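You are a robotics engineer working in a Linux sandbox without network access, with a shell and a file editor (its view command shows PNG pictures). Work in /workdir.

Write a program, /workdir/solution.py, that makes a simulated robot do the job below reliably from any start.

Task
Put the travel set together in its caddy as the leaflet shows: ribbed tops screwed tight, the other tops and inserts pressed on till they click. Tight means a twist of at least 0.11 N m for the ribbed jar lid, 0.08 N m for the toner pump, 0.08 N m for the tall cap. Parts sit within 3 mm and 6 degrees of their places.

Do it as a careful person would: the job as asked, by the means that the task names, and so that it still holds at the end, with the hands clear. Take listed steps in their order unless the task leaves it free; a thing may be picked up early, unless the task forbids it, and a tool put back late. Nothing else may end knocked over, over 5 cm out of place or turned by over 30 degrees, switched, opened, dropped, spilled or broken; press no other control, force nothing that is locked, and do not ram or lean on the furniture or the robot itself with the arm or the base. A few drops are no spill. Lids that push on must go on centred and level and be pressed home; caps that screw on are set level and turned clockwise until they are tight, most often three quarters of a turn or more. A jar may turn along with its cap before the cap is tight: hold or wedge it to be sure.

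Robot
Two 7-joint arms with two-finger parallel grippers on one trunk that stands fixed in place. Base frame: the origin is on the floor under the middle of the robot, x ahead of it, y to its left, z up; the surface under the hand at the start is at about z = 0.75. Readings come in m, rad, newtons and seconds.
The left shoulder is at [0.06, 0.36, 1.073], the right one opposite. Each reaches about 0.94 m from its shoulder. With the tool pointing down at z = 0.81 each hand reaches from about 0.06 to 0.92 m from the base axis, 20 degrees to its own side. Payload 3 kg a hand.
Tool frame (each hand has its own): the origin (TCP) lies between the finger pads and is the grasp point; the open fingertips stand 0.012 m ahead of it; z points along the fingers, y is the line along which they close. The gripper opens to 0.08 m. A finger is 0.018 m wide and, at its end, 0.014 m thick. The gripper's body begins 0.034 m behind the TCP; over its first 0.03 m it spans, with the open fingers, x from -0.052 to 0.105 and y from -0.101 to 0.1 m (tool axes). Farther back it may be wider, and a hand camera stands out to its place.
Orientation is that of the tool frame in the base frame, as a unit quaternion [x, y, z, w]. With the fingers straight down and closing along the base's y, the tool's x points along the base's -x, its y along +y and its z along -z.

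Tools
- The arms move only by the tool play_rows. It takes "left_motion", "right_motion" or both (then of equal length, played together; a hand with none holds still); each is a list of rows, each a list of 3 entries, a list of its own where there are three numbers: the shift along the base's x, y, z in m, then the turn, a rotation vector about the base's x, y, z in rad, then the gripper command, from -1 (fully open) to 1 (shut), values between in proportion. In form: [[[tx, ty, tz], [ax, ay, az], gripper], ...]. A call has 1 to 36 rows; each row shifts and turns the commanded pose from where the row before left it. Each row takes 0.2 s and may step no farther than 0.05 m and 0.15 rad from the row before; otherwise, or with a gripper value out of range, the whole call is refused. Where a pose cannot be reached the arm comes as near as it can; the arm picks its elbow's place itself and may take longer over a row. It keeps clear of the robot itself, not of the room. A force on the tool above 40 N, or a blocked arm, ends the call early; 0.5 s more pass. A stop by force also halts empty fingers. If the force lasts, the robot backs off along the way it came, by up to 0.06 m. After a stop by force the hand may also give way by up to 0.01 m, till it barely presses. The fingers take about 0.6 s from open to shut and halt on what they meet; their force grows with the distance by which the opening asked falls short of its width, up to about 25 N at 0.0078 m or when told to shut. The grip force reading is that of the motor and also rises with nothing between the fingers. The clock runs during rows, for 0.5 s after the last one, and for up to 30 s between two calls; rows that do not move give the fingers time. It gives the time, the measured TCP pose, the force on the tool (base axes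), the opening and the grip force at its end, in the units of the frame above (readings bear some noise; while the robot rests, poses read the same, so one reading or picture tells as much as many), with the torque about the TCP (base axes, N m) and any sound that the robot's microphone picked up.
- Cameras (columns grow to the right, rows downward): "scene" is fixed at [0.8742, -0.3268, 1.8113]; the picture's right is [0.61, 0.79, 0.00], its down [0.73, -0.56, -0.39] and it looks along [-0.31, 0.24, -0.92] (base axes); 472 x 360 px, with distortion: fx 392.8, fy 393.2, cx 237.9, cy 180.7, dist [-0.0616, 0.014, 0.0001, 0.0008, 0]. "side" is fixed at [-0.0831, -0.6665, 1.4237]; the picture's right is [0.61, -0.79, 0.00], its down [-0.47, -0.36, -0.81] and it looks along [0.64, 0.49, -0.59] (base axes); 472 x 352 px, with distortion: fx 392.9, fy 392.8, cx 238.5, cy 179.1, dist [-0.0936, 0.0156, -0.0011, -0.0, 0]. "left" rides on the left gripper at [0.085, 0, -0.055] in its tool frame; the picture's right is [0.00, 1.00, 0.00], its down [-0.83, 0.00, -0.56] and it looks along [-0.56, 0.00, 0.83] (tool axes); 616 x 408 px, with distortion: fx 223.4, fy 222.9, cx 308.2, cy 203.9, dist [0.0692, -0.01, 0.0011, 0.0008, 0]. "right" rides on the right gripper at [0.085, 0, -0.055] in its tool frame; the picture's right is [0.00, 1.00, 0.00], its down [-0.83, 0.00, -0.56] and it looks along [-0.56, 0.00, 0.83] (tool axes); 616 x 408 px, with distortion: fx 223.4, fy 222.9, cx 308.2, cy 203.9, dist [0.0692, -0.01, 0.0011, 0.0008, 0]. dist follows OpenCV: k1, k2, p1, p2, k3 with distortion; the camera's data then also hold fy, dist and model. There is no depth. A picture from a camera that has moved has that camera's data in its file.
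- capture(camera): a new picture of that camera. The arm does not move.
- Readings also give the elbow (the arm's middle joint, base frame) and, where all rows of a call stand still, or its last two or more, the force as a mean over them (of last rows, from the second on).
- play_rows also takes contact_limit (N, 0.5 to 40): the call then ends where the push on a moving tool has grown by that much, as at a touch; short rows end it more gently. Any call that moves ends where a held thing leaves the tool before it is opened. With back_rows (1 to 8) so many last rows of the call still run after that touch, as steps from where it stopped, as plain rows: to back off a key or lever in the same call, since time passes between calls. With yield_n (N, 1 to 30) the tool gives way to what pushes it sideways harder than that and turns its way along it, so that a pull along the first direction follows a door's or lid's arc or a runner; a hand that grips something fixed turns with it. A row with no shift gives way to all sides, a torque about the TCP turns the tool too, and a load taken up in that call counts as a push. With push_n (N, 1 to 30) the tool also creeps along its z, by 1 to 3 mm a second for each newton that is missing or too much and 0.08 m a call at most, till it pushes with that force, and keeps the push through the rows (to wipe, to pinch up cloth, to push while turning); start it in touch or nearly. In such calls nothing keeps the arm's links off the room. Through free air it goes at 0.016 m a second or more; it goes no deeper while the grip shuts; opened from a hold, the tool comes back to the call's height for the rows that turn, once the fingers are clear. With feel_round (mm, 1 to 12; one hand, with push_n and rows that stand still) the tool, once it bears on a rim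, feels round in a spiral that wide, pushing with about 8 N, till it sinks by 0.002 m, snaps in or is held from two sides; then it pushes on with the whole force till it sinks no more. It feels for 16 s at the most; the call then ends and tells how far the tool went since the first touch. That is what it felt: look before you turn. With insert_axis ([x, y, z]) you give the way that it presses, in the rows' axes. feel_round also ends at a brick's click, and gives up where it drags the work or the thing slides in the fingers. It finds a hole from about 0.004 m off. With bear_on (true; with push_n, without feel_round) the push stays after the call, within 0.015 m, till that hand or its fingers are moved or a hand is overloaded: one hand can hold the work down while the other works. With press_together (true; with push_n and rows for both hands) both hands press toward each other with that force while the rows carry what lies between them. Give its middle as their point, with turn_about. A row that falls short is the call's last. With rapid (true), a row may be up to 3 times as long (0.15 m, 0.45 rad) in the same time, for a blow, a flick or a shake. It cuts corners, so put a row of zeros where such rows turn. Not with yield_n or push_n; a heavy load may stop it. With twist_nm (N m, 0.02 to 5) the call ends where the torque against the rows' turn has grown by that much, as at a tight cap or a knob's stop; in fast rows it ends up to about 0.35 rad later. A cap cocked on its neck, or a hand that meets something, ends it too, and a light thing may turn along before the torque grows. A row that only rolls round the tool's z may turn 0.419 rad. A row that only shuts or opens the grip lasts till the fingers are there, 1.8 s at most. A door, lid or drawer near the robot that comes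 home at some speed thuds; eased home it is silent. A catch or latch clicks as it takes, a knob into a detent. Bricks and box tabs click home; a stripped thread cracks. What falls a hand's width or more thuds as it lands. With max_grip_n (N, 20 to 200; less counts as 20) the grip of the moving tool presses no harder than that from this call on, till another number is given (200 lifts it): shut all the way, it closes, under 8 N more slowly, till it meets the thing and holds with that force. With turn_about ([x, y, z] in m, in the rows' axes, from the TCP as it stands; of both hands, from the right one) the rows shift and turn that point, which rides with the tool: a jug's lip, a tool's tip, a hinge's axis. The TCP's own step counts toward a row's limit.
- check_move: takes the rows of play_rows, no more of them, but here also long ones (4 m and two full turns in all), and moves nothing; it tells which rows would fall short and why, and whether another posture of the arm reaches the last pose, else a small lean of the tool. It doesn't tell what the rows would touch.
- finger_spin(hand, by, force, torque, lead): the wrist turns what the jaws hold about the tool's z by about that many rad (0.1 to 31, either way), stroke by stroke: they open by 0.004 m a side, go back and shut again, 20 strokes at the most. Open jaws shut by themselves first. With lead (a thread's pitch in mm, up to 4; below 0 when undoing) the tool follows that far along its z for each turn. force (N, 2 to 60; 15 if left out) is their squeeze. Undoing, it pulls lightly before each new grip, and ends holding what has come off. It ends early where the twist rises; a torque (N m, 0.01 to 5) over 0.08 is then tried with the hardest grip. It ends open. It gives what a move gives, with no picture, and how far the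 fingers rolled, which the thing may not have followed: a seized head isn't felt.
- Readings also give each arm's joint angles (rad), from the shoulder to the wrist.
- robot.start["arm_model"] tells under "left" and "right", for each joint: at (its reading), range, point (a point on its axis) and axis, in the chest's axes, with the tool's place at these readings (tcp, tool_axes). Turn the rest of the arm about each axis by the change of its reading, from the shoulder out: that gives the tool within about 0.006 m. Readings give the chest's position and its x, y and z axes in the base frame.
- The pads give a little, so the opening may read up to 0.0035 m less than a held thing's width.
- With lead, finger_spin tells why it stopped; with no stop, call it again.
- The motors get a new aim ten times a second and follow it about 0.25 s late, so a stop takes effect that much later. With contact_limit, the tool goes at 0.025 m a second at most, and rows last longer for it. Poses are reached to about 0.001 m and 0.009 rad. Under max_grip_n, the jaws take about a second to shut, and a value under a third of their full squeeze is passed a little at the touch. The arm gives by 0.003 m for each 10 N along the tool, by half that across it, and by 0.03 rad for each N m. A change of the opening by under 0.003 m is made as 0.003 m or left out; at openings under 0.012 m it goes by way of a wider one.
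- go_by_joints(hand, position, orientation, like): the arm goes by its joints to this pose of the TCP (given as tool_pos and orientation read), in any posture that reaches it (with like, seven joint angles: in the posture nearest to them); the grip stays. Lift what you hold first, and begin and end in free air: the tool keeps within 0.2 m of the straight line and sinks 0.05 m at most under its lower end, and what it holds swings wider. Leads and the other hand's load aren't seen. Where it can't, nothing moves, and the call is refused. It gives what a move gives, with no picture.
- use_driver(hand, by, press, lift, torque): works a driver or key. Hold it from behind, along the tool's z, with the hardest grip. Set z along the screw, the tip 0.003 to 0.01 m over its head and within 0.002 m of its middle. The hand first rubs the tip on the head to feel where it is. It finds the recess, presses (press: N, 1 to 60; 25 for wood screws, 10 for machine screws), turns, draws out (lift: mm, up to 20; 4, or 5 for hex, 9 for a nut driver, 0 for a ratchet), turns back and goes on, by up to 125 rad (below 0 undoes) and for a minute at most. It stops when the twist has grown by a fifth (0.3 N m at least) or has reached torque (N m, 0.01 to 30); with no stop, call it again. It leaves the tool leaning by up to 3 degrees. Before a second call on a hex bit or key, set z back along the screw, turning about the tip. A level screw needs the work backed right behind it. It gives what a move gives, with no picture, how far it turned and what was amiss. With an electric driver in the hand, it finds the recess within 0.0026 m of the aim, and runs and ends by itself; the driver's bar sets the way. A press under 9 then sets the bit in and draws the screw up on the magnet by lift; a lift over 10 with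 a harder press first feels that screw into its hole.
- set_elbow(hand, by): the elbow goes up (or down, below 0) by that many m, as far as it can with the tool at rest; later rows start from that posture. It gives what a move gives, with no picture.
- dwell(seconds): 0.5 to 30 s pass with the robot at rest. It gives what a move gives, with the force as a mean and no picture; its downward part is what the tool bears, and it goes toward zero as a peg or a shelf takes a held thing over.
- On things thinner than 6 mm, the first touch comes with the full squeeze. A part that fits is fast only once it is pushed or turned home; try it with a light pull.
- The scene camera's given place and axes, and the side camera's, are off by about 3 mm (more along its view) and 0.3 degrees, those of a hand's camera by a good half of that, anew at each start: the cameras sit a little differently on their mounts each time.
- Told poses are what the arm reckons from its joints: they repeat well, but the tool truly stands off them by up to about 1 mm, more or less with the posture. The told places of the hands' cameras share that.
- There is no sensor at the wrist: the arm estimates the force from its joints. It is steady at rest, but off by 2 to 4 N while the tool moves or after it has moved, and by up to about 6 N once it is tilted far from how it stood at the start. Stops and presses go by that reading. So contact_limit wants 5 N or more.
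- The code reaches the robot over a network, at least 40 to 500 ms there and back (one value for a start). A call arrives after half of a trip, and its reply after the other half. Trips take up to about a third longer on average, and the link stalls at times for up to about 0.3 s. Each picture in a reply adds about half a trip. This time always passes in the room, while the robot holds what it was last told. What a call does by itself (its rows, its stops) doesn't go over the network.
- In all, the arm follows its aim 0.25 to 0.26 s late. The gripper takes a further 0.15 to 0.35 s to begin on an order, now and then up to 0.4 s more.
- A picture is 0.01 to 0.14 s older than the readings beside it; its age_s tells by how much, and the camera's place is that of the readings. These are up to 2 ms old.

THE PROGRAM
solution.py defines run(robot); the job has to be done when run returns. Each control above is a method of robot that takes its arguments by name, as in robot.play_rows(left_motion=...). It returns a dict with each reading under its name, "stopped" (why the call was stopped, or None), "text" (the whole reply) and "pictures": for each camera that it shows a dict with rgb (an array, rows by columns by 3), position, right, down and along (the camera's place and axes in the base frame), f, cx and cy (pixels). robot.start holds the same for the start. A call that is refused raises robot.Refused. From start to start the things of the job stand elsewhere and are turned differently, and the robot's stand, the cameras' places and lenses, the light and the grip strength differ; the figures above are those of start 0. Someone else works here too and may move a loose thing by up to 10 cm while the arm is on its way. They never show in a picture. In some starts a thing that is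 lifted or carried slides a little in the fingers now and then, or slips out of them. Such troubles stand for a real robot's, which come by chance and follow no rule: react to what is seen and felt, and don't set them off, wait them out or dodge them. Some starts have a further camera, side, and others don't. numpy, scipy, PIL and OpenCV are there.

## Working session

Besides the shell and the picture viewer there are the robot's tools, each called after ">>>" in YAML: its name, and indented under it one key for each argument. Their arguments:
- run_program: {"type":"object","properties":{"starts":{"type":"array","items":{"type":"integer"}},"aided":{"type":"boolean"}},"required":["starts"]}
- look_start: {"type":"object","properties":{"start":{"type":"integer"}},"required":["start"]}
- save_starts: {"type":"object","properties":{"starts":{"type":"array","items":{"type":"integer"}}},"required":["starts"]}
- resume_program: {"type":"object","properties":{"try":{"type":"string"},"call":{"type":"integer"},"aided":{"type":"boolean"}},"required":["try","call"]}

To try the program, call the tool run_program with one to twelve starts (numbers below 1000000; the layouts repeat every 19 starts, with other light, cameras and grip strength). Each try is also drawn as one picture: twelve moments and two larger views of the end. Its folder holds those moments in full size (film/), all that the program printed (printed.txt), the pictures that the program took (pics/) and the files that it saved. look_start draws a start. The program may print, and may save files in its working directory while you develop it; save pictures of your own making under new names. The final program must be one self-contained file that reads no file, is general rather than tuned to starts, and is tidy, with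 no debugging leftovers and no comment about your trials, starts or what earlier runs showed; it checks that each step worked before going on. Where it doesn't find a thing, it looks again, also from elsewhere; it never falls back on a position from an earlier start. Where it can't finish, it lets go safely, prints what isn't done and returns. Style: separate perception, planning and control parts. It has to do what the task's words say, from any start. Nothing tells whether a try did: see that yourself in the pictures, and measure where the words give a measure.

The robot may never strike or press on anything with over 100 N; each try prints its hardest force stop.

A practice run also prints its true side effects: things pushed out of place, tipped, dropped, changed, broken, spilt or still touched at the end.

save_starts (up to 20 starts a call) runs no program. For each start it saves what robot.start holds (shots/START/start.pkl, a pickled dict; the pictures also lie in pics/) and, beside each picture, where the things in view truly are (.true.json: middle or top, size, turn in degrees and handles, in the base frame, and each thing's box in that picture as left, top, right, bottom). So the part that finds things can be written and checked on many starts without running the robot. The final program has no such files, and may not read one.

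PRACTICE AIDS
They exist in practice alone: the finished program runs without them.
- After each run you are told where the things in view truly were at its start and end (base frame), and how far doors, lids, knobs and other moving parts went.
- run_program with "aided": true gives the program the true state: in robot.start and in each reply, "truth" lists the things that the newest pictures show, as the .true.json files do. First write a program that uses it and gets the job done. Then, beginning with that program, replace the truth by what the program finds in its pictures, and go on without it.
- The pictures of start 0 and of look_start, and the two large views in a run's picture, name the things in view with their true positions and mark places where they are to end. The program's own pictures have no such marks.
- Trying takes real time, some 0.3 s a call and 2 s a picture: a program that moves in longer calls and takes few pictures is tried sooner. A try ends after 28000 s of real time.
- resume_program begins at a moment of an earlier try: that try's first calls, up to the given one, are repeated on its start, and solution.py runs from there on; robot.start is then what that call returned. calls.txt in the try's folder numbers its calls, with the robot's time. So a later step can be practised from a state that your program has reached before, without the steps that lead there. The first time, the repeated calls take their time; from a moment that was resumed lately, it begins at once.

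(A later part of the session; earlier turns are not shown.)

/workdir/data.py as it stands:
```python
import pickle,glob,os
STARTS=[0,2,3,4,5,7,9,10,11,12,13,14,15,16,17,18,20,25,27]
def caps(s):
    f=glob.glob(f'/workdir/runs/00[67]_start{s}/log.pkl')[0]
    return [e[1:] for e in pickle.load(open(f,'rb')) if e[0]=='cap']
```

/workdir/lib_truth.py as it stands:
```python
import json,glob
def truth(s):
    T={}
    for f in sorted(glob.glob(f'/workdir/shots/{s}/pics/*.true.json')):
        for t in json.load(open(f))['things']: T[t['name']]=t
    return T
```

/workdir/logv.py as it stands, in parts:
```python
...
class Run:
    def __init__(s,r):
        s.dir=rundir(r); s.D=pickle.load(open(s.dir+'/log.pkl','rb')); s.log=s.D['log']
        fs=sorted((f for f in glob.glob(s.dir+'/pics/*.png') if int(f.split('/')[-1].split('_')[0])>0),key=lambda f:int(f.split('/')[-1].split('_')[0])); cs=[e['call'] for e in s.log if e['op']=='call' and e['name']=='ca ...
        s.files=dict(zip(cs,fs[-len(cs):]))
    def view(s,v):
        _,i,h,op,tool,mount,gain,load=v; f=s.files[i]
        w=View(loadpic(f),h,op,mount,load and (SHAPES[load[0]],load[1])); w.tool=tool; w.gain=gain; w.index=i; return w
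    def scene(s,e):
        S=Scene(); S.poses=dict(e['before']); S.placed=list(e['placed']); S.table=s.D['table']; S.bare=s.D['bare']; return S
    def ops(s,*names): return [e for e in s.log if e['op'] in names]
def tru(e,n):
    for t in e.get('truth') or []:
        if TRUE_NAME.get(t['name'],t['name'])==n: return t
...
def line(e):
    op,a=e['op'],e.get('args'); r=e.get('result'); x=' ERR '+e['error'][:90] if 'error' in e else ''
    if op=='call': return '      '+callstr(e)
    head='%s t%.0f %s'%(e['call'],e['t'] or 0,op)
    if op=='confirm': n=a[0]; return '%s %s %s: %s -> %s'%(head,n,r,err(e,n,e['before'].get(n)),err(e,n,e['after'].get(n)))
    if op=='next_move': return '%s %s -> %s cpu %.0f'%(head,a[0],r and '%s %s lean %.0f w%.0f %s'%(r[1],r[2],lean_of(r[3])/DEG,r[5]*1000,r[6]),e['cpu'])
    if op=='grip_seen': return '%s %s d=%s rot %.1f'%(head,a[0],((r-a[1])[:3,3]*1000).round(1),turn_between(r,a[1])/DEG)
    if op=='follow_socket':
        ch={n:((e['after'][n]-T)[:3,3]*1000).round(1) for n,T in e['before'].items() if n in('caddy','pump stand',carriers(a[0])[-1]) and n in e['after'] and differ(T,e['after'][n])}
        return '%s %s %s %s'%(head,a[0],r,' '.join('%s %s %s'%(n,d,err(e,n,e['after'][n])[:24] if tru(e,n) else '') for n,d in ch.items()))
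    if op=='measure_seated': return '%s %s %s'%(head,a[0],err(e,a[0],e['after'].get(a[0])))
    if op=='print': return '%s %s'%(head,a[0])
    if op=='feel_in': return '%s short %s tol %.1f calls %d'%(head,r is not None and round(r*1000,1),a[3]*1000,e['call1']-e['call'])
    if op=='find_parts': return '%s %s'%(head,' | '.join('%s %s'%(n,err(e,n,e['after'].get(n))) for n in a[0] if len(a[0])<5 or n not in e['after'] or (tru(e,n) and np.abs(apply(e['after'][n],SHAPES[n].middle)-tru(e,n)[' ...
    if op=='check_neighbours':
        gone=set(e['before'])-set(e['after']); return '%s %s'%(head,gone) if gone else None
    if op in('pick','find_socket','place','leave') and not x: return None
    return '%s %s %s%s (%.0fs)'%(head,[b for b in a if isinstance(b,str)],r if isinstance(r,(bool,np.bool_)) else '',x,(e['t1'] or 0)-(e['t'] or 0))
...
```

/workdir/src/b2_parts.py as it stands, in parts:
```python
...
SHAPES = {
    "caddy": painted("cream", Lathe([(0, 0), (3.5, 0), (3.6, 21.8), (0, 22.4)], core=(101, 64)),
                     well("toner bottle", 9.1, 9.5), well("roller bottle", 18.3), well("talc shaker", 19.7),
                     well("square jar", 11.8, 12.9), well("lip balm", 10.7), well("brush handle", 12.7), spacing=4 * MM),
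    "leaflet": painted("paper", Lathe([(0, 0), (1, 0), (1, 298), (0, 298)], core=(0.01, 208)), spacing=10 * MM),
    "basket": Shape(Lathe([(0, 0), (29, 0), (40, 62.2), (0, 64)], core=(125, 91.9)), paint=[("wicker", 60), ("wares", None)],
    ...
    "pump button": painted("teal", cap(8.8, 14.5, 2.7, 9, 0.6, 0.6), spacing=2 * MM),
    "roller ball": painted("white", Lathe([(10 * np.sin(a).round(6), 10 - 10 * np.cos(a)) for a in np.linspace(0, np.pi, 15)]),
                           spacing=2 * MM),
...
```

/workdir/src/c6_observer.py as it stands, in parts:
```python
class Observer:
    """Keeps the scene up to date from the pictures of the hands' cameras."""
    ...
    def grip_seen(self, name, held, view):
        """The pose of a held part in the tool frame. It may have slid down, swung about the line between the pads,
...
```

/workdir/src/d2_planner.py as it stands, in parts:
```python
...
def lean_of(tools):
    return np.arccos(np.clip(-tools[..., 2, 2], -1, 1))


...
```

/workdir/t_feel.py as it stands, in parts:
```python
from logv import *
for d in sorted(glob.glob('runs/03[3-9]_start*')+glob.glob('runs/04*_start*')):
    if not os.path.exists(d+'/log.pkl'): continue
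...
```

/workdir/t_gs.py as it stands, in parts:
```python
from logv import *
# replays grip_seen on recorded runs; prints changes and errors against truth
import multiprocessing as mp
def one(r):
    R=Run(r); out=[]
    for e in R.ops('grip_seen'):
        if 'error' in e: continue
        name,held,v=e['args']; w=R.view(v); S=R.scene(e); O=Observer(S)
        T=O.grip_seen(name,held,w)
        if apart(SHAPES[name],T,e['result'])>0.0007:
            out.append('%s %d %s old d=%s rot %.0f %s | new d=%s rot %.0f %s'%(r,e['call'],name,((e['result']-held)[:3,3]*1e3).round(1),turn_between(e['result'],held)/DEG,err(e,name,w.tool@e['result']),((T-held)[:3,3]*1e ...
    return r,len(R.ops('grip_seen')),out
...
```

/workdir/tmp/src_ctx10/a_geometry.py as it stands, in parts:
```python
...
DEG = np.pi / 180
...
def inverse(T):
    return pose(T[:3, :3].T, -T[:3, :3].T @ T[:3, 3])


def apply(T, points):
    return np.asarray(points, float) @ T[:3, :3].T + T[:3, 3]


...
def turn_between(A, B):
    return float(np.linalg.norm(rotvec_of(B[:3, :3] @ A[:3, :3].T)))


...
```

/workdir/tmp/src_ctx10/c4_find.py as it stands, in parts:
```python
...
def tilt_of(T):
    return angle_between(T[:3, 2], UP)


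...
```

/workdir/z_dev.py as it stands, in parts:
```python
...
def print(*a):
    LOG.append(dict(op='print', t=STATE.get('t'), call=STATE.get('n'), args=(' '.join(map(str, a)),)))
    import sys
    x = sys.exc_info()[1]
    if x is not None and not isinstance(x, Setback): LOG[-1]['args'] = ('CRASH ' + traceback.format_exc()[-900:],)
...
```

View /workdir/tmp/b.png

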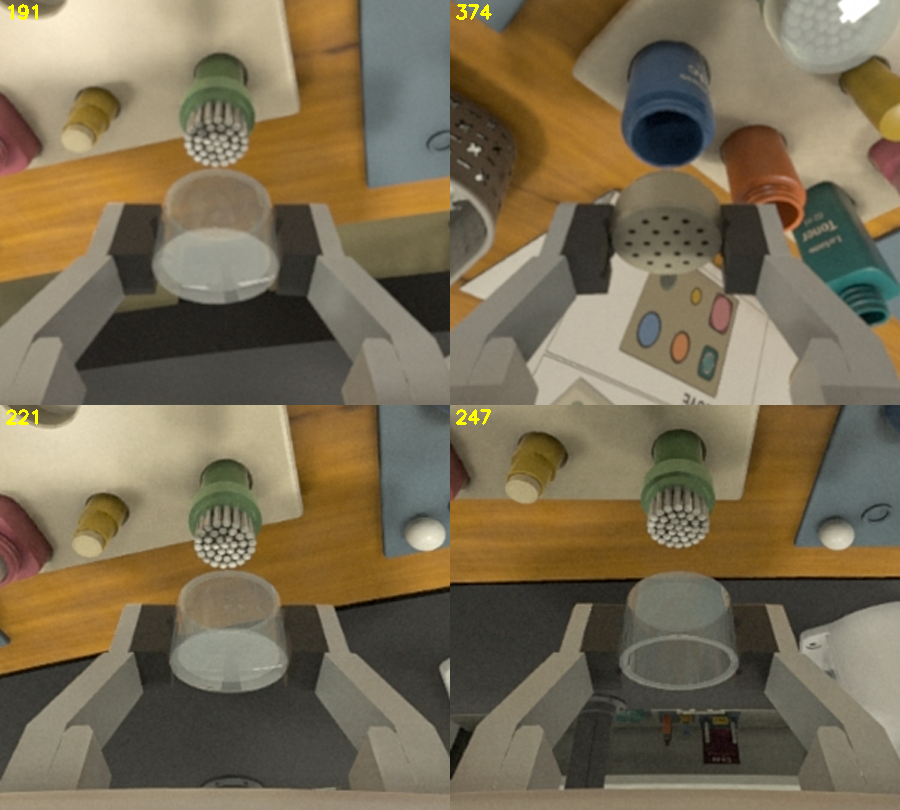

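```bash
cd /workdir && cat t_gs.py; cat > t_sw.py <<'EOF'
from logv import *
for d in sorted(glob.glob('runs/03[3-9]_start*')+glob.glob('runs/04*_start*')):
    if not os.path.exists(d+'/log.pkl'): continue
    r=d.split('/')[1].replace('_start','_')
    if r in('035_58',): continue
    R=Run(r); k=0
    for e in R.ops('grip_seen'):
        n,held,v=e['args']; t=tru(e,n); T=v[4]@held
        rot=turn_between(e['result'],held)/DEG
        bad=t and abs(t['tilt']-tilt_of(T)/DEG)>12 and n!='roller ball'
        if (rot>12 or bad) and k<4:
            k+=1; print(r,e['call'],n,'rot %.0f'%rot,'tilt prior %.0f seen %.0f true %s'%(tilt_of(T)/DEG,tilt_of(v[4]@e['result'])/DEG,t and t['tilt']),'lean %.0f'%(lean_of(v[4])/DEG))
EOF
timeout 500 python t_sw.py | head -50
```

```text
from logv import *
# replays grip_seen on recorded runs; prints changes and errors against truth
import multiprocessing as mp
def one(r):
    R=Run(r); out=[]
    for e in R.ops('grip_seen'):
        if 'error' in e: continue
        name,held,v=e['args']; w=R.view(v); S=R.scene(e); O=Observer(S)
        T=O.grip_seen(name,held,w)
        if apart(SHAPES[name],T,e['result'])>0.0007:
            out.append('%s %d %s old d=%s rot %.0f %s | new d=%s rot %.0f %s'%(r,e['call'],name,((e['result']-held)[:3,3]*1e3).round(1),turn_between(e['result'],held)/DEG,err(e,name,w.tool@e['result']),((T-held)[:3,3]*1e3).round(1),turn_between(T,held)/DEG,err(e,name,w.tool@T)))
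    return r,len(R.ops('grip_seen')),out
rs=[str(int(d[5:8]))+'_'+d.split('start')[1] for d in sorted(glob.glob('runs/%s_start*'%sys.argv[1]))]
with mp.Pool(2) as p:
    for r,n,out in p.imap(one,rs): print(r,n,*out,sep='\n   ' if out else ' ',flush=True)
033_3 290 talc shaker rot 62 tilt prior 0 seen 63 true 45 lean 0
033_3 1057 toner pump rot 13 tilt prior 0 seen 13 true 1 lean 55
033_3 1059 toner pump rot 0 tilt prior 90 seen 90 true 77 lean 22
033_44 591 narrow cover rot 0 tilt prior 7 seen 7 true 172 lean 33
033_44 609 narrow cover rot 0 tilt prior 0 seen 0 true 180 lean 0
033_44 630 narrow cover rot 0 tilt prior 0 seen 0 true 180 lean 0
033_44 651 narrow cover rot 0 tilt prior 0 seen 0 true 180 lean 0
033_46 508 narrow cover rot 0 tilt prior 14 seen 14 true 165 lean 31
033_46 528 narrow cover rot 0 tilt prior 0 seen 0 true 180 lean 0
033_46 549 narrow cover rot 0 tilt prior 0 seen 0 true 180 lean 0
033_46 570 narrow cover rot 0 tilt prior 0 seen 0 true 180 lean 0
033_55 382 sifter rot 18 tilt prior 0 seen 18 true None lean 0
035_68 191 wide cover rot 58 tilt prior 0 seen 58 true None lean 0
035_68 374 sifter rot 62 tilt prior 1 seen 62 true None lean 1
035_70 221 wide cover rot 61 tilt prior 0 seen 61 true None lean 0
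035_70 247 wide cover rot 36 tilt prior 0 seen 35 true None lean 10
035_70 272 wide cover rot 48 tilt prior 90 seen 138 true None lean 36
```

```bash
cd /workdir && cat > t_sw2.py <<'EOF'
from logv import *
import lib
G=Observer.grip_seen.__globals__; J=G['judged']; seen=[]
def jj(ev,sh,v,fit):
    f=J(ev,sh,v,fit); seen.append(f); return f
G['judged']=jj
for a in sys.argv[1:]:
    r,c=a.split(':'); R=Run(r); e=[e for e in R.ops('grip_seen') if e['call']==int(c)][0]
    name,held,v=e['args']; w=R.view(v); seen.clear(); T=Observer(R.scene(e)).grip_seen(name,held,w)
    f=lambda x:'worth %.2f fill %.2f sup %.2f n%d rot %.0f d=%s'%(x.worth,x.fill,x.support,x.points,turn_between(inverse(w.tool)@x.pose,held)/DEG,((apply(inverse(w.tool)@x.pose,SHAPES[name].heart)-apply(held,SHAPES[name].heart))*1e3).round(1))
    print(a,name,'-> rot %.0f'%(turn_between(T,held)/DEG),'\n  held',f(seen[-1]),'\n  slid',f(max(seen[:5],key=lambda x:x.worth)),'\n  best',f(max(seen,key=lambda x:x.worth)))
EOF
python t_sw2.py 35_68:191 35_68:374 35_70:221 35_70:247 33_3:290 33_3:1059 33_55:382 35_64:319
```

```text
35_68:191 wide cover -> rot 58 
  held worth 1.14 fill 0.43 sup 0.51 n50 rot 0 d=[ 1.3 -0.   0.1] 
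  slid worth 0.91 fill 0.42 sup 0.35 n55 rot 0 d=[-0.5 -0.   4.1] 
  best worth 1.37 fill 0.67 sup 0.53 n28 rot 58 d=[-5.3  0.   4.7]
35_68:374 sifter -> rot 62 
  held worth 1.11 fill 0.57 sup 0.37 n54 rot 0 d=[-0.2 -0.   0.9] 
  slid worth 0.76 fill 0.32 sup 0.30 n56 rot 0 d=[-1.   0.   4.1] 
  best worth 1.28 fill 0.61 sup 0.43 n48 rot 62 d=[-11.4  -0.    9.4]
35_70:221 wide cover -> rot 61 
  held worth 0.94 fill 0.29 sup 0.45 n50 rot 0 d=[-0.7 -0.   0.9] 
  slid worth 0.95 fill 0.34 sup 0.41 n76 rot 0 d=[-0.6  0.  24. ] 
  best worth 1.29 fill 0.40 sup 0.64 n28 rot 61 d=[-7.  0.  3.]
35_70:247 wide cover -> rot 36 
  held worth 0.64 fill -0.13 sup 0.50 n56 rot 0 d=[ 0.1 -0.  -1.8] 
  slid worth 0.24 fill -0.29 sup 0.35 n64 rot 0 d=[ 2.7  0.  15.1] 
  best worth 0.86 fill -0.02 sup 0.59 n111 rot 36 d=[ 5.5 -0.  -4.8]
33_3:290 talc shaker -> rot 59 
  held worth 0.31 fill -0.43 sup 0.44 n138 rot 0 d=[0.4 0.  0.6] 
  slid worth 0.44 fill -0.33 sup 0.48 n155 rot 0 d=[-0.2  0.  19.4] 
  best worth 1.09 fill 0.28 sup 0.62 n108 rot 59 d=[-11.5   0.    1.2]
33_3:1059 toner pump -> rot 0 
  held worth 1.77 fill 0.93 sup 0.59 n126 rot 0 d=[-1.   0.   0.3] 
  slid worth 1.68 fill 0.92 sup 0.53 n128 rot 0 d=[-1.6 -0.   3.4] 
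  best worth 1.77 fill 0.93 sup 0.59 n126 rot 0 d=[-1.   0.   0.3]
33_55:382 sifter -> rot 33 
  held worth 0.98 fill 0.51 sup 0.34 n54 rot 0 d=[-0.4 -0.  -0.5] 
  slid worth 0.76 fill 0.33 sup 0.29 n60 rot 0 d=[-0.7  0.   8. ] 
  best worth 1.65 fill 0.93 sup 0.66 n62 rot 33 d=[ 3.1 -2.2 -3.9]
35_64:319 toner pump -> rot 6 
  held worth 0.88 fill -0.02 sup 0.60 n116 rot 0 d=[ 0.4 -0.1  1.5] 
  slid worth 0.59 fill -0.09 sup 0.45 n122 rot 0 d=[ 4.5 -0.1  5. ] 
  best worth 1.11 fill -0.00 sup 0.74 n114 rot 6 d=[-0.9 -0.   0.8]
```

```bash
cd /workdir && python logv.py 35_3 236 275 c | grep -v capture | cut -c1-140 | grep -E "g[1-9]|Setb|confirm|next" | head -24; cat > t_cad.py <<'EOF'
from logv import *
out=[]
for d in sorted(glob.glob('runs/03[3-9]_start*')+glob.glob('runs/04*_start*')):
    if not os.path.exists(d+'/log.pkl'): continue
    R=Run(d.split('/')[1].replace('_start','_')); ts=[tru(e['reply'],'caddy') for e in R.log if 'reply' in e and e['name']=='capture']; ts=[t for t in ts if t]
    if ts: out.append('%s:%.0f/%.0f'%(d[6:].replace('start',''),np.linalg.norm(np.subtract(ts[-1]['centre'],ts[0]['centre']))*1000,ts[-1]['yaw']-ts[0]['yaw']))
print(' '.join(out))
EOF
python t_cad.py
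```

```text
236 t471 next_move talc shaker -> talc shaker right lean 15 w65 floor cpu 2
236 t471 pick []  ERR Setback('the fingers did not get hold of the talc shaker') (20s)
      237 t479 play r n21 d=[161.  -22.7 -61.2] -> [ 611.5 -169.   833. ] yaw -15 lean 14.9 F=[-1  0  0] Mz 0.03 w0.0 g33  
240 t482 confirm talc shaker True: e=[ 0.7 -0.  -0.2] tilt 90/90 -> e=[ 0.7 -0.4 -0. ] tilt 90/90
      242 t488 play r n2 d=[0. 0. 0.] -> [ 607.  -241.3  772. ] yaw -15 lean 14.8 F=[-1 -1  1] Mz 0.00 w55.3 g43  
244 t491 print Setback: the fingers did not get hold of the talc shaker.
244 t491 next_move talc shaker -> talc shaker right lean 15 w65 floor cpu 2
250 t504 confirm talc shaker True: e=[  0.7 -13.4  -0. ] tilt 90/90 -> e=[ 0.5 -0.5  0.3] tilt 90/90
250 t504 print Setback: the talc shaker is not quite where it seemed to be.
250 t504 next_move talc shaker -> talc shaker right lean 15 w65 floor cpu 3
250 t504 pick []  ERR Setback('the fingers did not get hold of the talc shaker') (20s)
254 t515 confirm talc shaker True: e=[ 0.5 -0.5  0.3] tilt 90/90 -> e=[ 1.  -0.6 -0.1] tilt 90/90
      256 t521 play r n2 d=[0. 0. 0.] -> [ 606.6 -227.9  771.2] yaw -9 lean 15.2 F=[ 0 -1  1] Mz 0.06 w55.5 g43  
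258 t524 print Setback: the fingers did not get hold of the talc shaker.
258 t524 next_move talc shaker -> talc shaker right lean 15 w65 floor cpu 2
264 t537 confirm talc shaker True: e=[-2.  -4.6 -0.1] tilt 90/90 -> e=[ 0.4 -0.2  0.3] tilt 90/90
      266 t543 play r n2 d=[0. 0. 0.] -> [ 608.6 -222.8  774.7] yaw 171 lean 15.1 F=[-1 -1  0] Mz -0.07 w65.0 g43  
      267 t544 play r n2 d=[ 0.  0. 20.] -> [ 609.4 -222.8  794.4] yaw 171 lean 15.1 F=[-2  0 -2] Mz -0.10 w65.0 g43  
      268 t548 play r n14 d=[ -63.9 -379.4    9.9] -> [ 544.8 -601.8  804.8] yaw 110 lean 0.1 F=[-2 -2  0] Mz -0.08 w65.0 g43  
      270 t551 play r n1 d=[  0.1  -0.2 -22.1] conta=7-> [ 545.5 -601.8  782.6] yaw 110 lean 0.1 F=[-1  0  2] Mz 0.10 w65.0 g43  
      271 t553 play r n7 d=[-0.1 -0.2 -9. ] conta=7-> [ 545.5 -601.8  774.6] yaw 110 lean 0.1 F=[-1 -1  4] Mz 0.11 w65.0 g43  
      272 t554 play r n1 d=[0.  0.  1.1] -> [ 545.4 -601.8  774.6] yaw 110 lean 0.1 F=[-1 -1  2] Mz 0.12 w65.0 g42  
275 t558 next_move talc shaker -> talc shaker right lean 50 w38 floor cpu 11
33_13:1/-1 33_3:108/-34 33_39:3/-2 33_42:2/-3 33_43:1/-2 33_44:4/-3 33_46:5/-2 33_47:2/-2 33_50:1/0 33_52:1/-1 33_53:1/-1 33_55:0/-1 34_13:2/-1 34_3:2/0 34_40:1/-1 34_44:1/-1 34_46:0/-1 34_48:2/-1 34_49:5/0 34_50:0/-1 34_53:2/0 34_54:1/-1 34_55:0/-1 34_56:1/-2 35_3:2/-1 35_53:1/0 35_57:1/-1 35_58:8/-5 35_61:2/0 35_62:0/-2 35_64:2/0 35_66:1/-2 35_68:2/-2 35_69:12/-11 35_70:1/-1 35_71:1/0
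```

```bash
cd /workdir && sed -n '/^class Shape/,$p' src/b1_shapes.py | head -120; grep -n "WELLS\|WELL_PLAY\|paint" src/b2_parts.py | cut -c1-190 | head -30; head -24 src/a_geometry.py; cat ed.py
```

```text
class Shape:
    """A body made of lathes. Its paint lists materials, each with the height in mm up to which it reaches."""

    def __init__(self, *lathes, paint, spacing=2.5 * MM):
        self.lathes, self.paint, self.spacing = lathes, paint, spacing
        self.solids = [lathe for lathe in lathes if not lathe.hollow]
        self.height = max(lathe.profile[:, 1].max() for lathe in self.solids)
        self.half_width = max(lathe.radius + lathe.core.max() for lathe in self.solids)
        self.radius = max(lathe.radius + np.linalg.norm(lathe.core) for lathe in self.solids)
        self.square = self.solids[0].core.any()
        self.bore = self.solids[0].profile[1, 0] * (self.solids[0].profile[0, 1] > 0)
        self.clear = paint[0][0] == "haze"
        self.middle = np.array([0, 0, self.height / 2])
        self.reach = np.hypot(self.radius, self.height / 2)
        self.rims = np.vstack([lathe.rims(spacing) for lathe in lathes])
        self.points, self.normals, self.areas, self.coats = self.skin(1.6 * spacing)
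        self.heart = self.areas @ self.points / self.areas.sum()
        self.cloud = np.vstack([self.rims[self.rims[:, 12] > 0, :3], self.points])

    def skin(self, spacing):
        """Points on the outside, with their normals, the areas that they stand for and their places in the paint."""
        filled = [lathe.filled() for lathe in self.solids]
        points, normals, areas = map(np.concatenate, zip(*(lathe.surface(spacing) for lathe in filled)))
        outer = np.min([lathe.distance(points + 0.8 * MM * normals) for lathe in filled], axis=0) > 0.3 * MM
        coats = np.searchsorted([top for _, top in self.paint[:-1]], points[outer, 2] / MM)
        return points[outer], normals[outer], areas[outer], coats

    @cached_property
    def sparse_skin(self):
        return self.skin(np.sqrt(self.areas.sum() / (150 if self.reach < 0.1 else 500)))

    @cached_property
    def sparse_cloud(self):
        """Points on the outside, close enough together for no finger to fit between them."""
        cell = 4 * MM if self.reach < 0.1 else 9 * MM
        return self.cloud[np.unique(np.round(self.cloud / cell), axis=0, return_index=True)[1]]

    def width(self, height, within):
        """The greatest width near a height."""
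        return 2 * self.cloud[np.abs(self.cloud[:, 2] - height) < within, 1].max(initial=0)

    def distance(self, points):
        return np.min([lathe.distance(points) for lathe in self.solids], axis=0)

    def hides(self, points, eye, margin=-0.2 * MM, step=1.0 * MM, skip=0.8 * MM):
        """Which points the body hides from the eye (all in its own frame)."""
        ways = unit(eye - points)
        along = ((self.middle - points) * ways).sum(1)
        spare = (self.reach + 2 * MM) ** 2 - ((self.middle - points) ** 2).sum(1) + along ** 2
        half = np.sqrt(np.maximum(spare, 0))
        near = np.flatnonzero((spare > 0) & (along + half > skip))
        hidden = np.zeros(len(points), bool)
        if len(near):
            first = np.maximum(along - half, skip)[near, None]
            fractions = np.linspace(0, 1, int(np.clip(1.5 * self.reach / step, 8, 40))) ** 1.5
            reach = first + ((along + half)[near, None] - first) * fractions
            hidden[near] = (self.distance(points[near, None] + reach[..., None] * ways[near, None]) < margin).any(1)
        return hidden

    def edges(self, eye):
        """The edges seen from the eye: places, tangents, outward normals, and which are outlines, not creases."""
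        place, tangent, before, after = (self.rims[:, i:i + 3] for i in (0, 3, 6, 9))
        sight = eye - place
        faces_before, faces_after = (before * sight).sum(1) > 0, (after * sight).sum(1) > 0
        outline = (faces_before != faces_after) & (self.rims[:, 12] > 0)
        crease = (self.rims[:, 13] > 0) & (self.rims[:, 12] > 0) & faces_before & faces_after
        keep = outline | crease
        rows = np.vstack([np.c_[place, tangent, unit(before + after)][keep]]
                         + [limb for lathe in self.lathes for limb in lathe.limbs(eye, self.spacing)])
        is_outline = np.r_[outline[keep], np.ones(len(rows) - keep.sum(), bool)]
        seen = ~self.hides(rows[:, :3], eye)
        return rows[seen, :3], rows[seen, 3:6], rows[seen, 6:], is_outline[seen]
28:    return Lathe([(radius + 3, 22.4), (radius, 22.4), (radius, 6)], (flat, flat), WELLS[name], hollow=True)
31:def painted(material, *lathes, **more):
32:    return Shape(*lathes, paint=[(material, None)], **more)
38:WELL_PLAY = 5.3 * DEG  # how far a square bottle can turn in its well, either way
39:WELLS = {"toner bottle": (-68, 34), "roller bottle": (0, 34), "talc shaker": (68, 34),
43:    "caddy": painted("cream", Lathe([(0, 0), (3.5, 0), (3.6, 21.8), (0, 22.4)], core=(101, 64)),
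46:    "leaflet": painted("paper", Lathe([(0, 0), (1, 0), (1, 298), (0, 298)], core=(0.01, 208)), spacing=10 * MM),
47:    "basket": Shape(Lathe([(0, 0), (29, 0), (40, 62.2), (0, 64)], core=(125, 91.9)), paint=[("wicker", 60), ("wares", None)],
49:    "mat": painted("mat", Lathe([(0, 0), (1, 0), (1, 6), (0, 6)], core=(118.2, 133.3)), spacing=8 * MM),
50:    "pump stand": painted("mat", tube(0, 61, 13.3, 5.8, 5)),
51:    "square jar": painted("maroon", body(23.6, 10.9, 31.9, 0.9, 0.5), tube(28, 40.7, 19.5, 16.9, 33)),
52:    "toner bottle": painted("teal", body(17.4, 7.1, 71.5, 0.8, 0.3), tube(70, 83.6, 9.1, 7.2, 75)),
53:    "jar lid": painted("pink", cap(23.8, 23, 21, 20, 0.3, 0.3)),
54:    "talc shaker": painted("navy", body(18.9, 0, 55.4, 0.6, 2.6), tube(54, 65.2, 15.3, 13.5, 59)),
55:    "roller bottle": painted("orange", body(17.2, 0, 55.4, 0.9, 0.3), tube(52, 64.6, 13.1, 11.1, 57)),
56:    "tall cap": painted("peach", cap(17.2, 37, 15, 33, 1.9, 1.1)),
57:    "talc cap": painted("sky", cap(18.7, 21.3, 16.3, 19, 0.8, 1)),
58:    "cream refill": Shape(body(16.4, 0, 46.8, 1.6, 0.3), paint=[("white", 46), ("pink", None)]),
59:    "brush handle": painted("green", body(11.8, 0, 45.5, 0.5, 0.8), tube(43, 53.8, 2.5, 0.1, 50)),
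60:    "brush head": Shape(steps((15.9, 8.5), (13.6, 12.5), (12.1, 24.1)), paint=[("green", 14), ("bristle", None)]),
61:    "lip balm": Shape(body(9.7, 0, 32.2, 0.9, 0.8), steps((8.1, 43.9), (6.7, 49)), paint=[("yellow", 46), ("wax", None)]),
62:    "toner pump": painted("white", steps((1.8, 44.7), (4.3, 57.9), (13.6, 74.1), (10.8, 79.6), (2.2, 89))),
63:    "sifter": painted("cream", steps((12.8, 5.3), (15.9, 14.7))),
64:    "balm cap": painted("yellow", cap(10.2, 23, 8.8, 20, 0.6), spacing=2 * MM),
65:    "pump button": painted("teal", cap(8.8, 14.5, 2.7, 9, 0.6, 0.6), spacing=2 * MM),
66:    "roller ball": painted("white", Lathe([(10 * np.sin(a).round(6), 10 - 10 * np.cos(a)) for a in np.linspace(0, np.pi, 15)]),
68:    "ball holder": painted("grey", steps((10.3, 10)), tube(7.3, 19.7, 12.9, 10.5, 12), spacing=2 * MM),
69:    "wide cover": Shape(cap(15.8, 25.2, 14.6, 20, 0.4), paint=[("haze", 22), ("frost", None)]),
70:    "narrow cover": Shape(cap(13, 24.7, 12.1, 22, 0.4), paint=[("haze", 24), ("frost", None)]),
"""Puts the travel set together in its caddy.

The file has five parts: geometry, the models of the parts, perception, planning and control.
Poses are 4 x 4 matrices in the base frame. A part's origin is the middle of its foot and its z axis points to its top.
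"""
import copy
import itertools
from dataclasses import dataclass, field
from functools import cache, cached_property

import cv2
import numpy as np
from scipy.spatial import cKDTree
from scipy.spatial.transform import Rotation

cv2.setNumThreads(1)

# ======================================================================================================================
# Geometry
# ======================================================================================================================

MM = 1e-3
DEG = np.pi / 180
UP = np.array([0.0, 0.0, 1.0])
import glob
def sub(prefix, old, new, count=1):
    f=glob.glob(f'/workdir/src/{prefix}*.py')[0]; s=open(f).read()
    assert s.count(old)>=1, (prefix, old[:60], 'not found')
    assert count!=1 or s.count(old)==1, (prefix, old[:60], s.count(old))
    open(f,'w').write(s.replace(old,new))
def between(prefix, first, nxt, new):
    """replaces from the text first up to (not including) the text nxt"""
    f=glob.glob(f'/workdir/src/{prefix}*.py')[0]; s=open(f).read()
    i=s.index(first); j=s.index(nxt,i+len(first)) if nxt else len(s)
    open(f,'w').write(s[:i]+new+s[j:])
```

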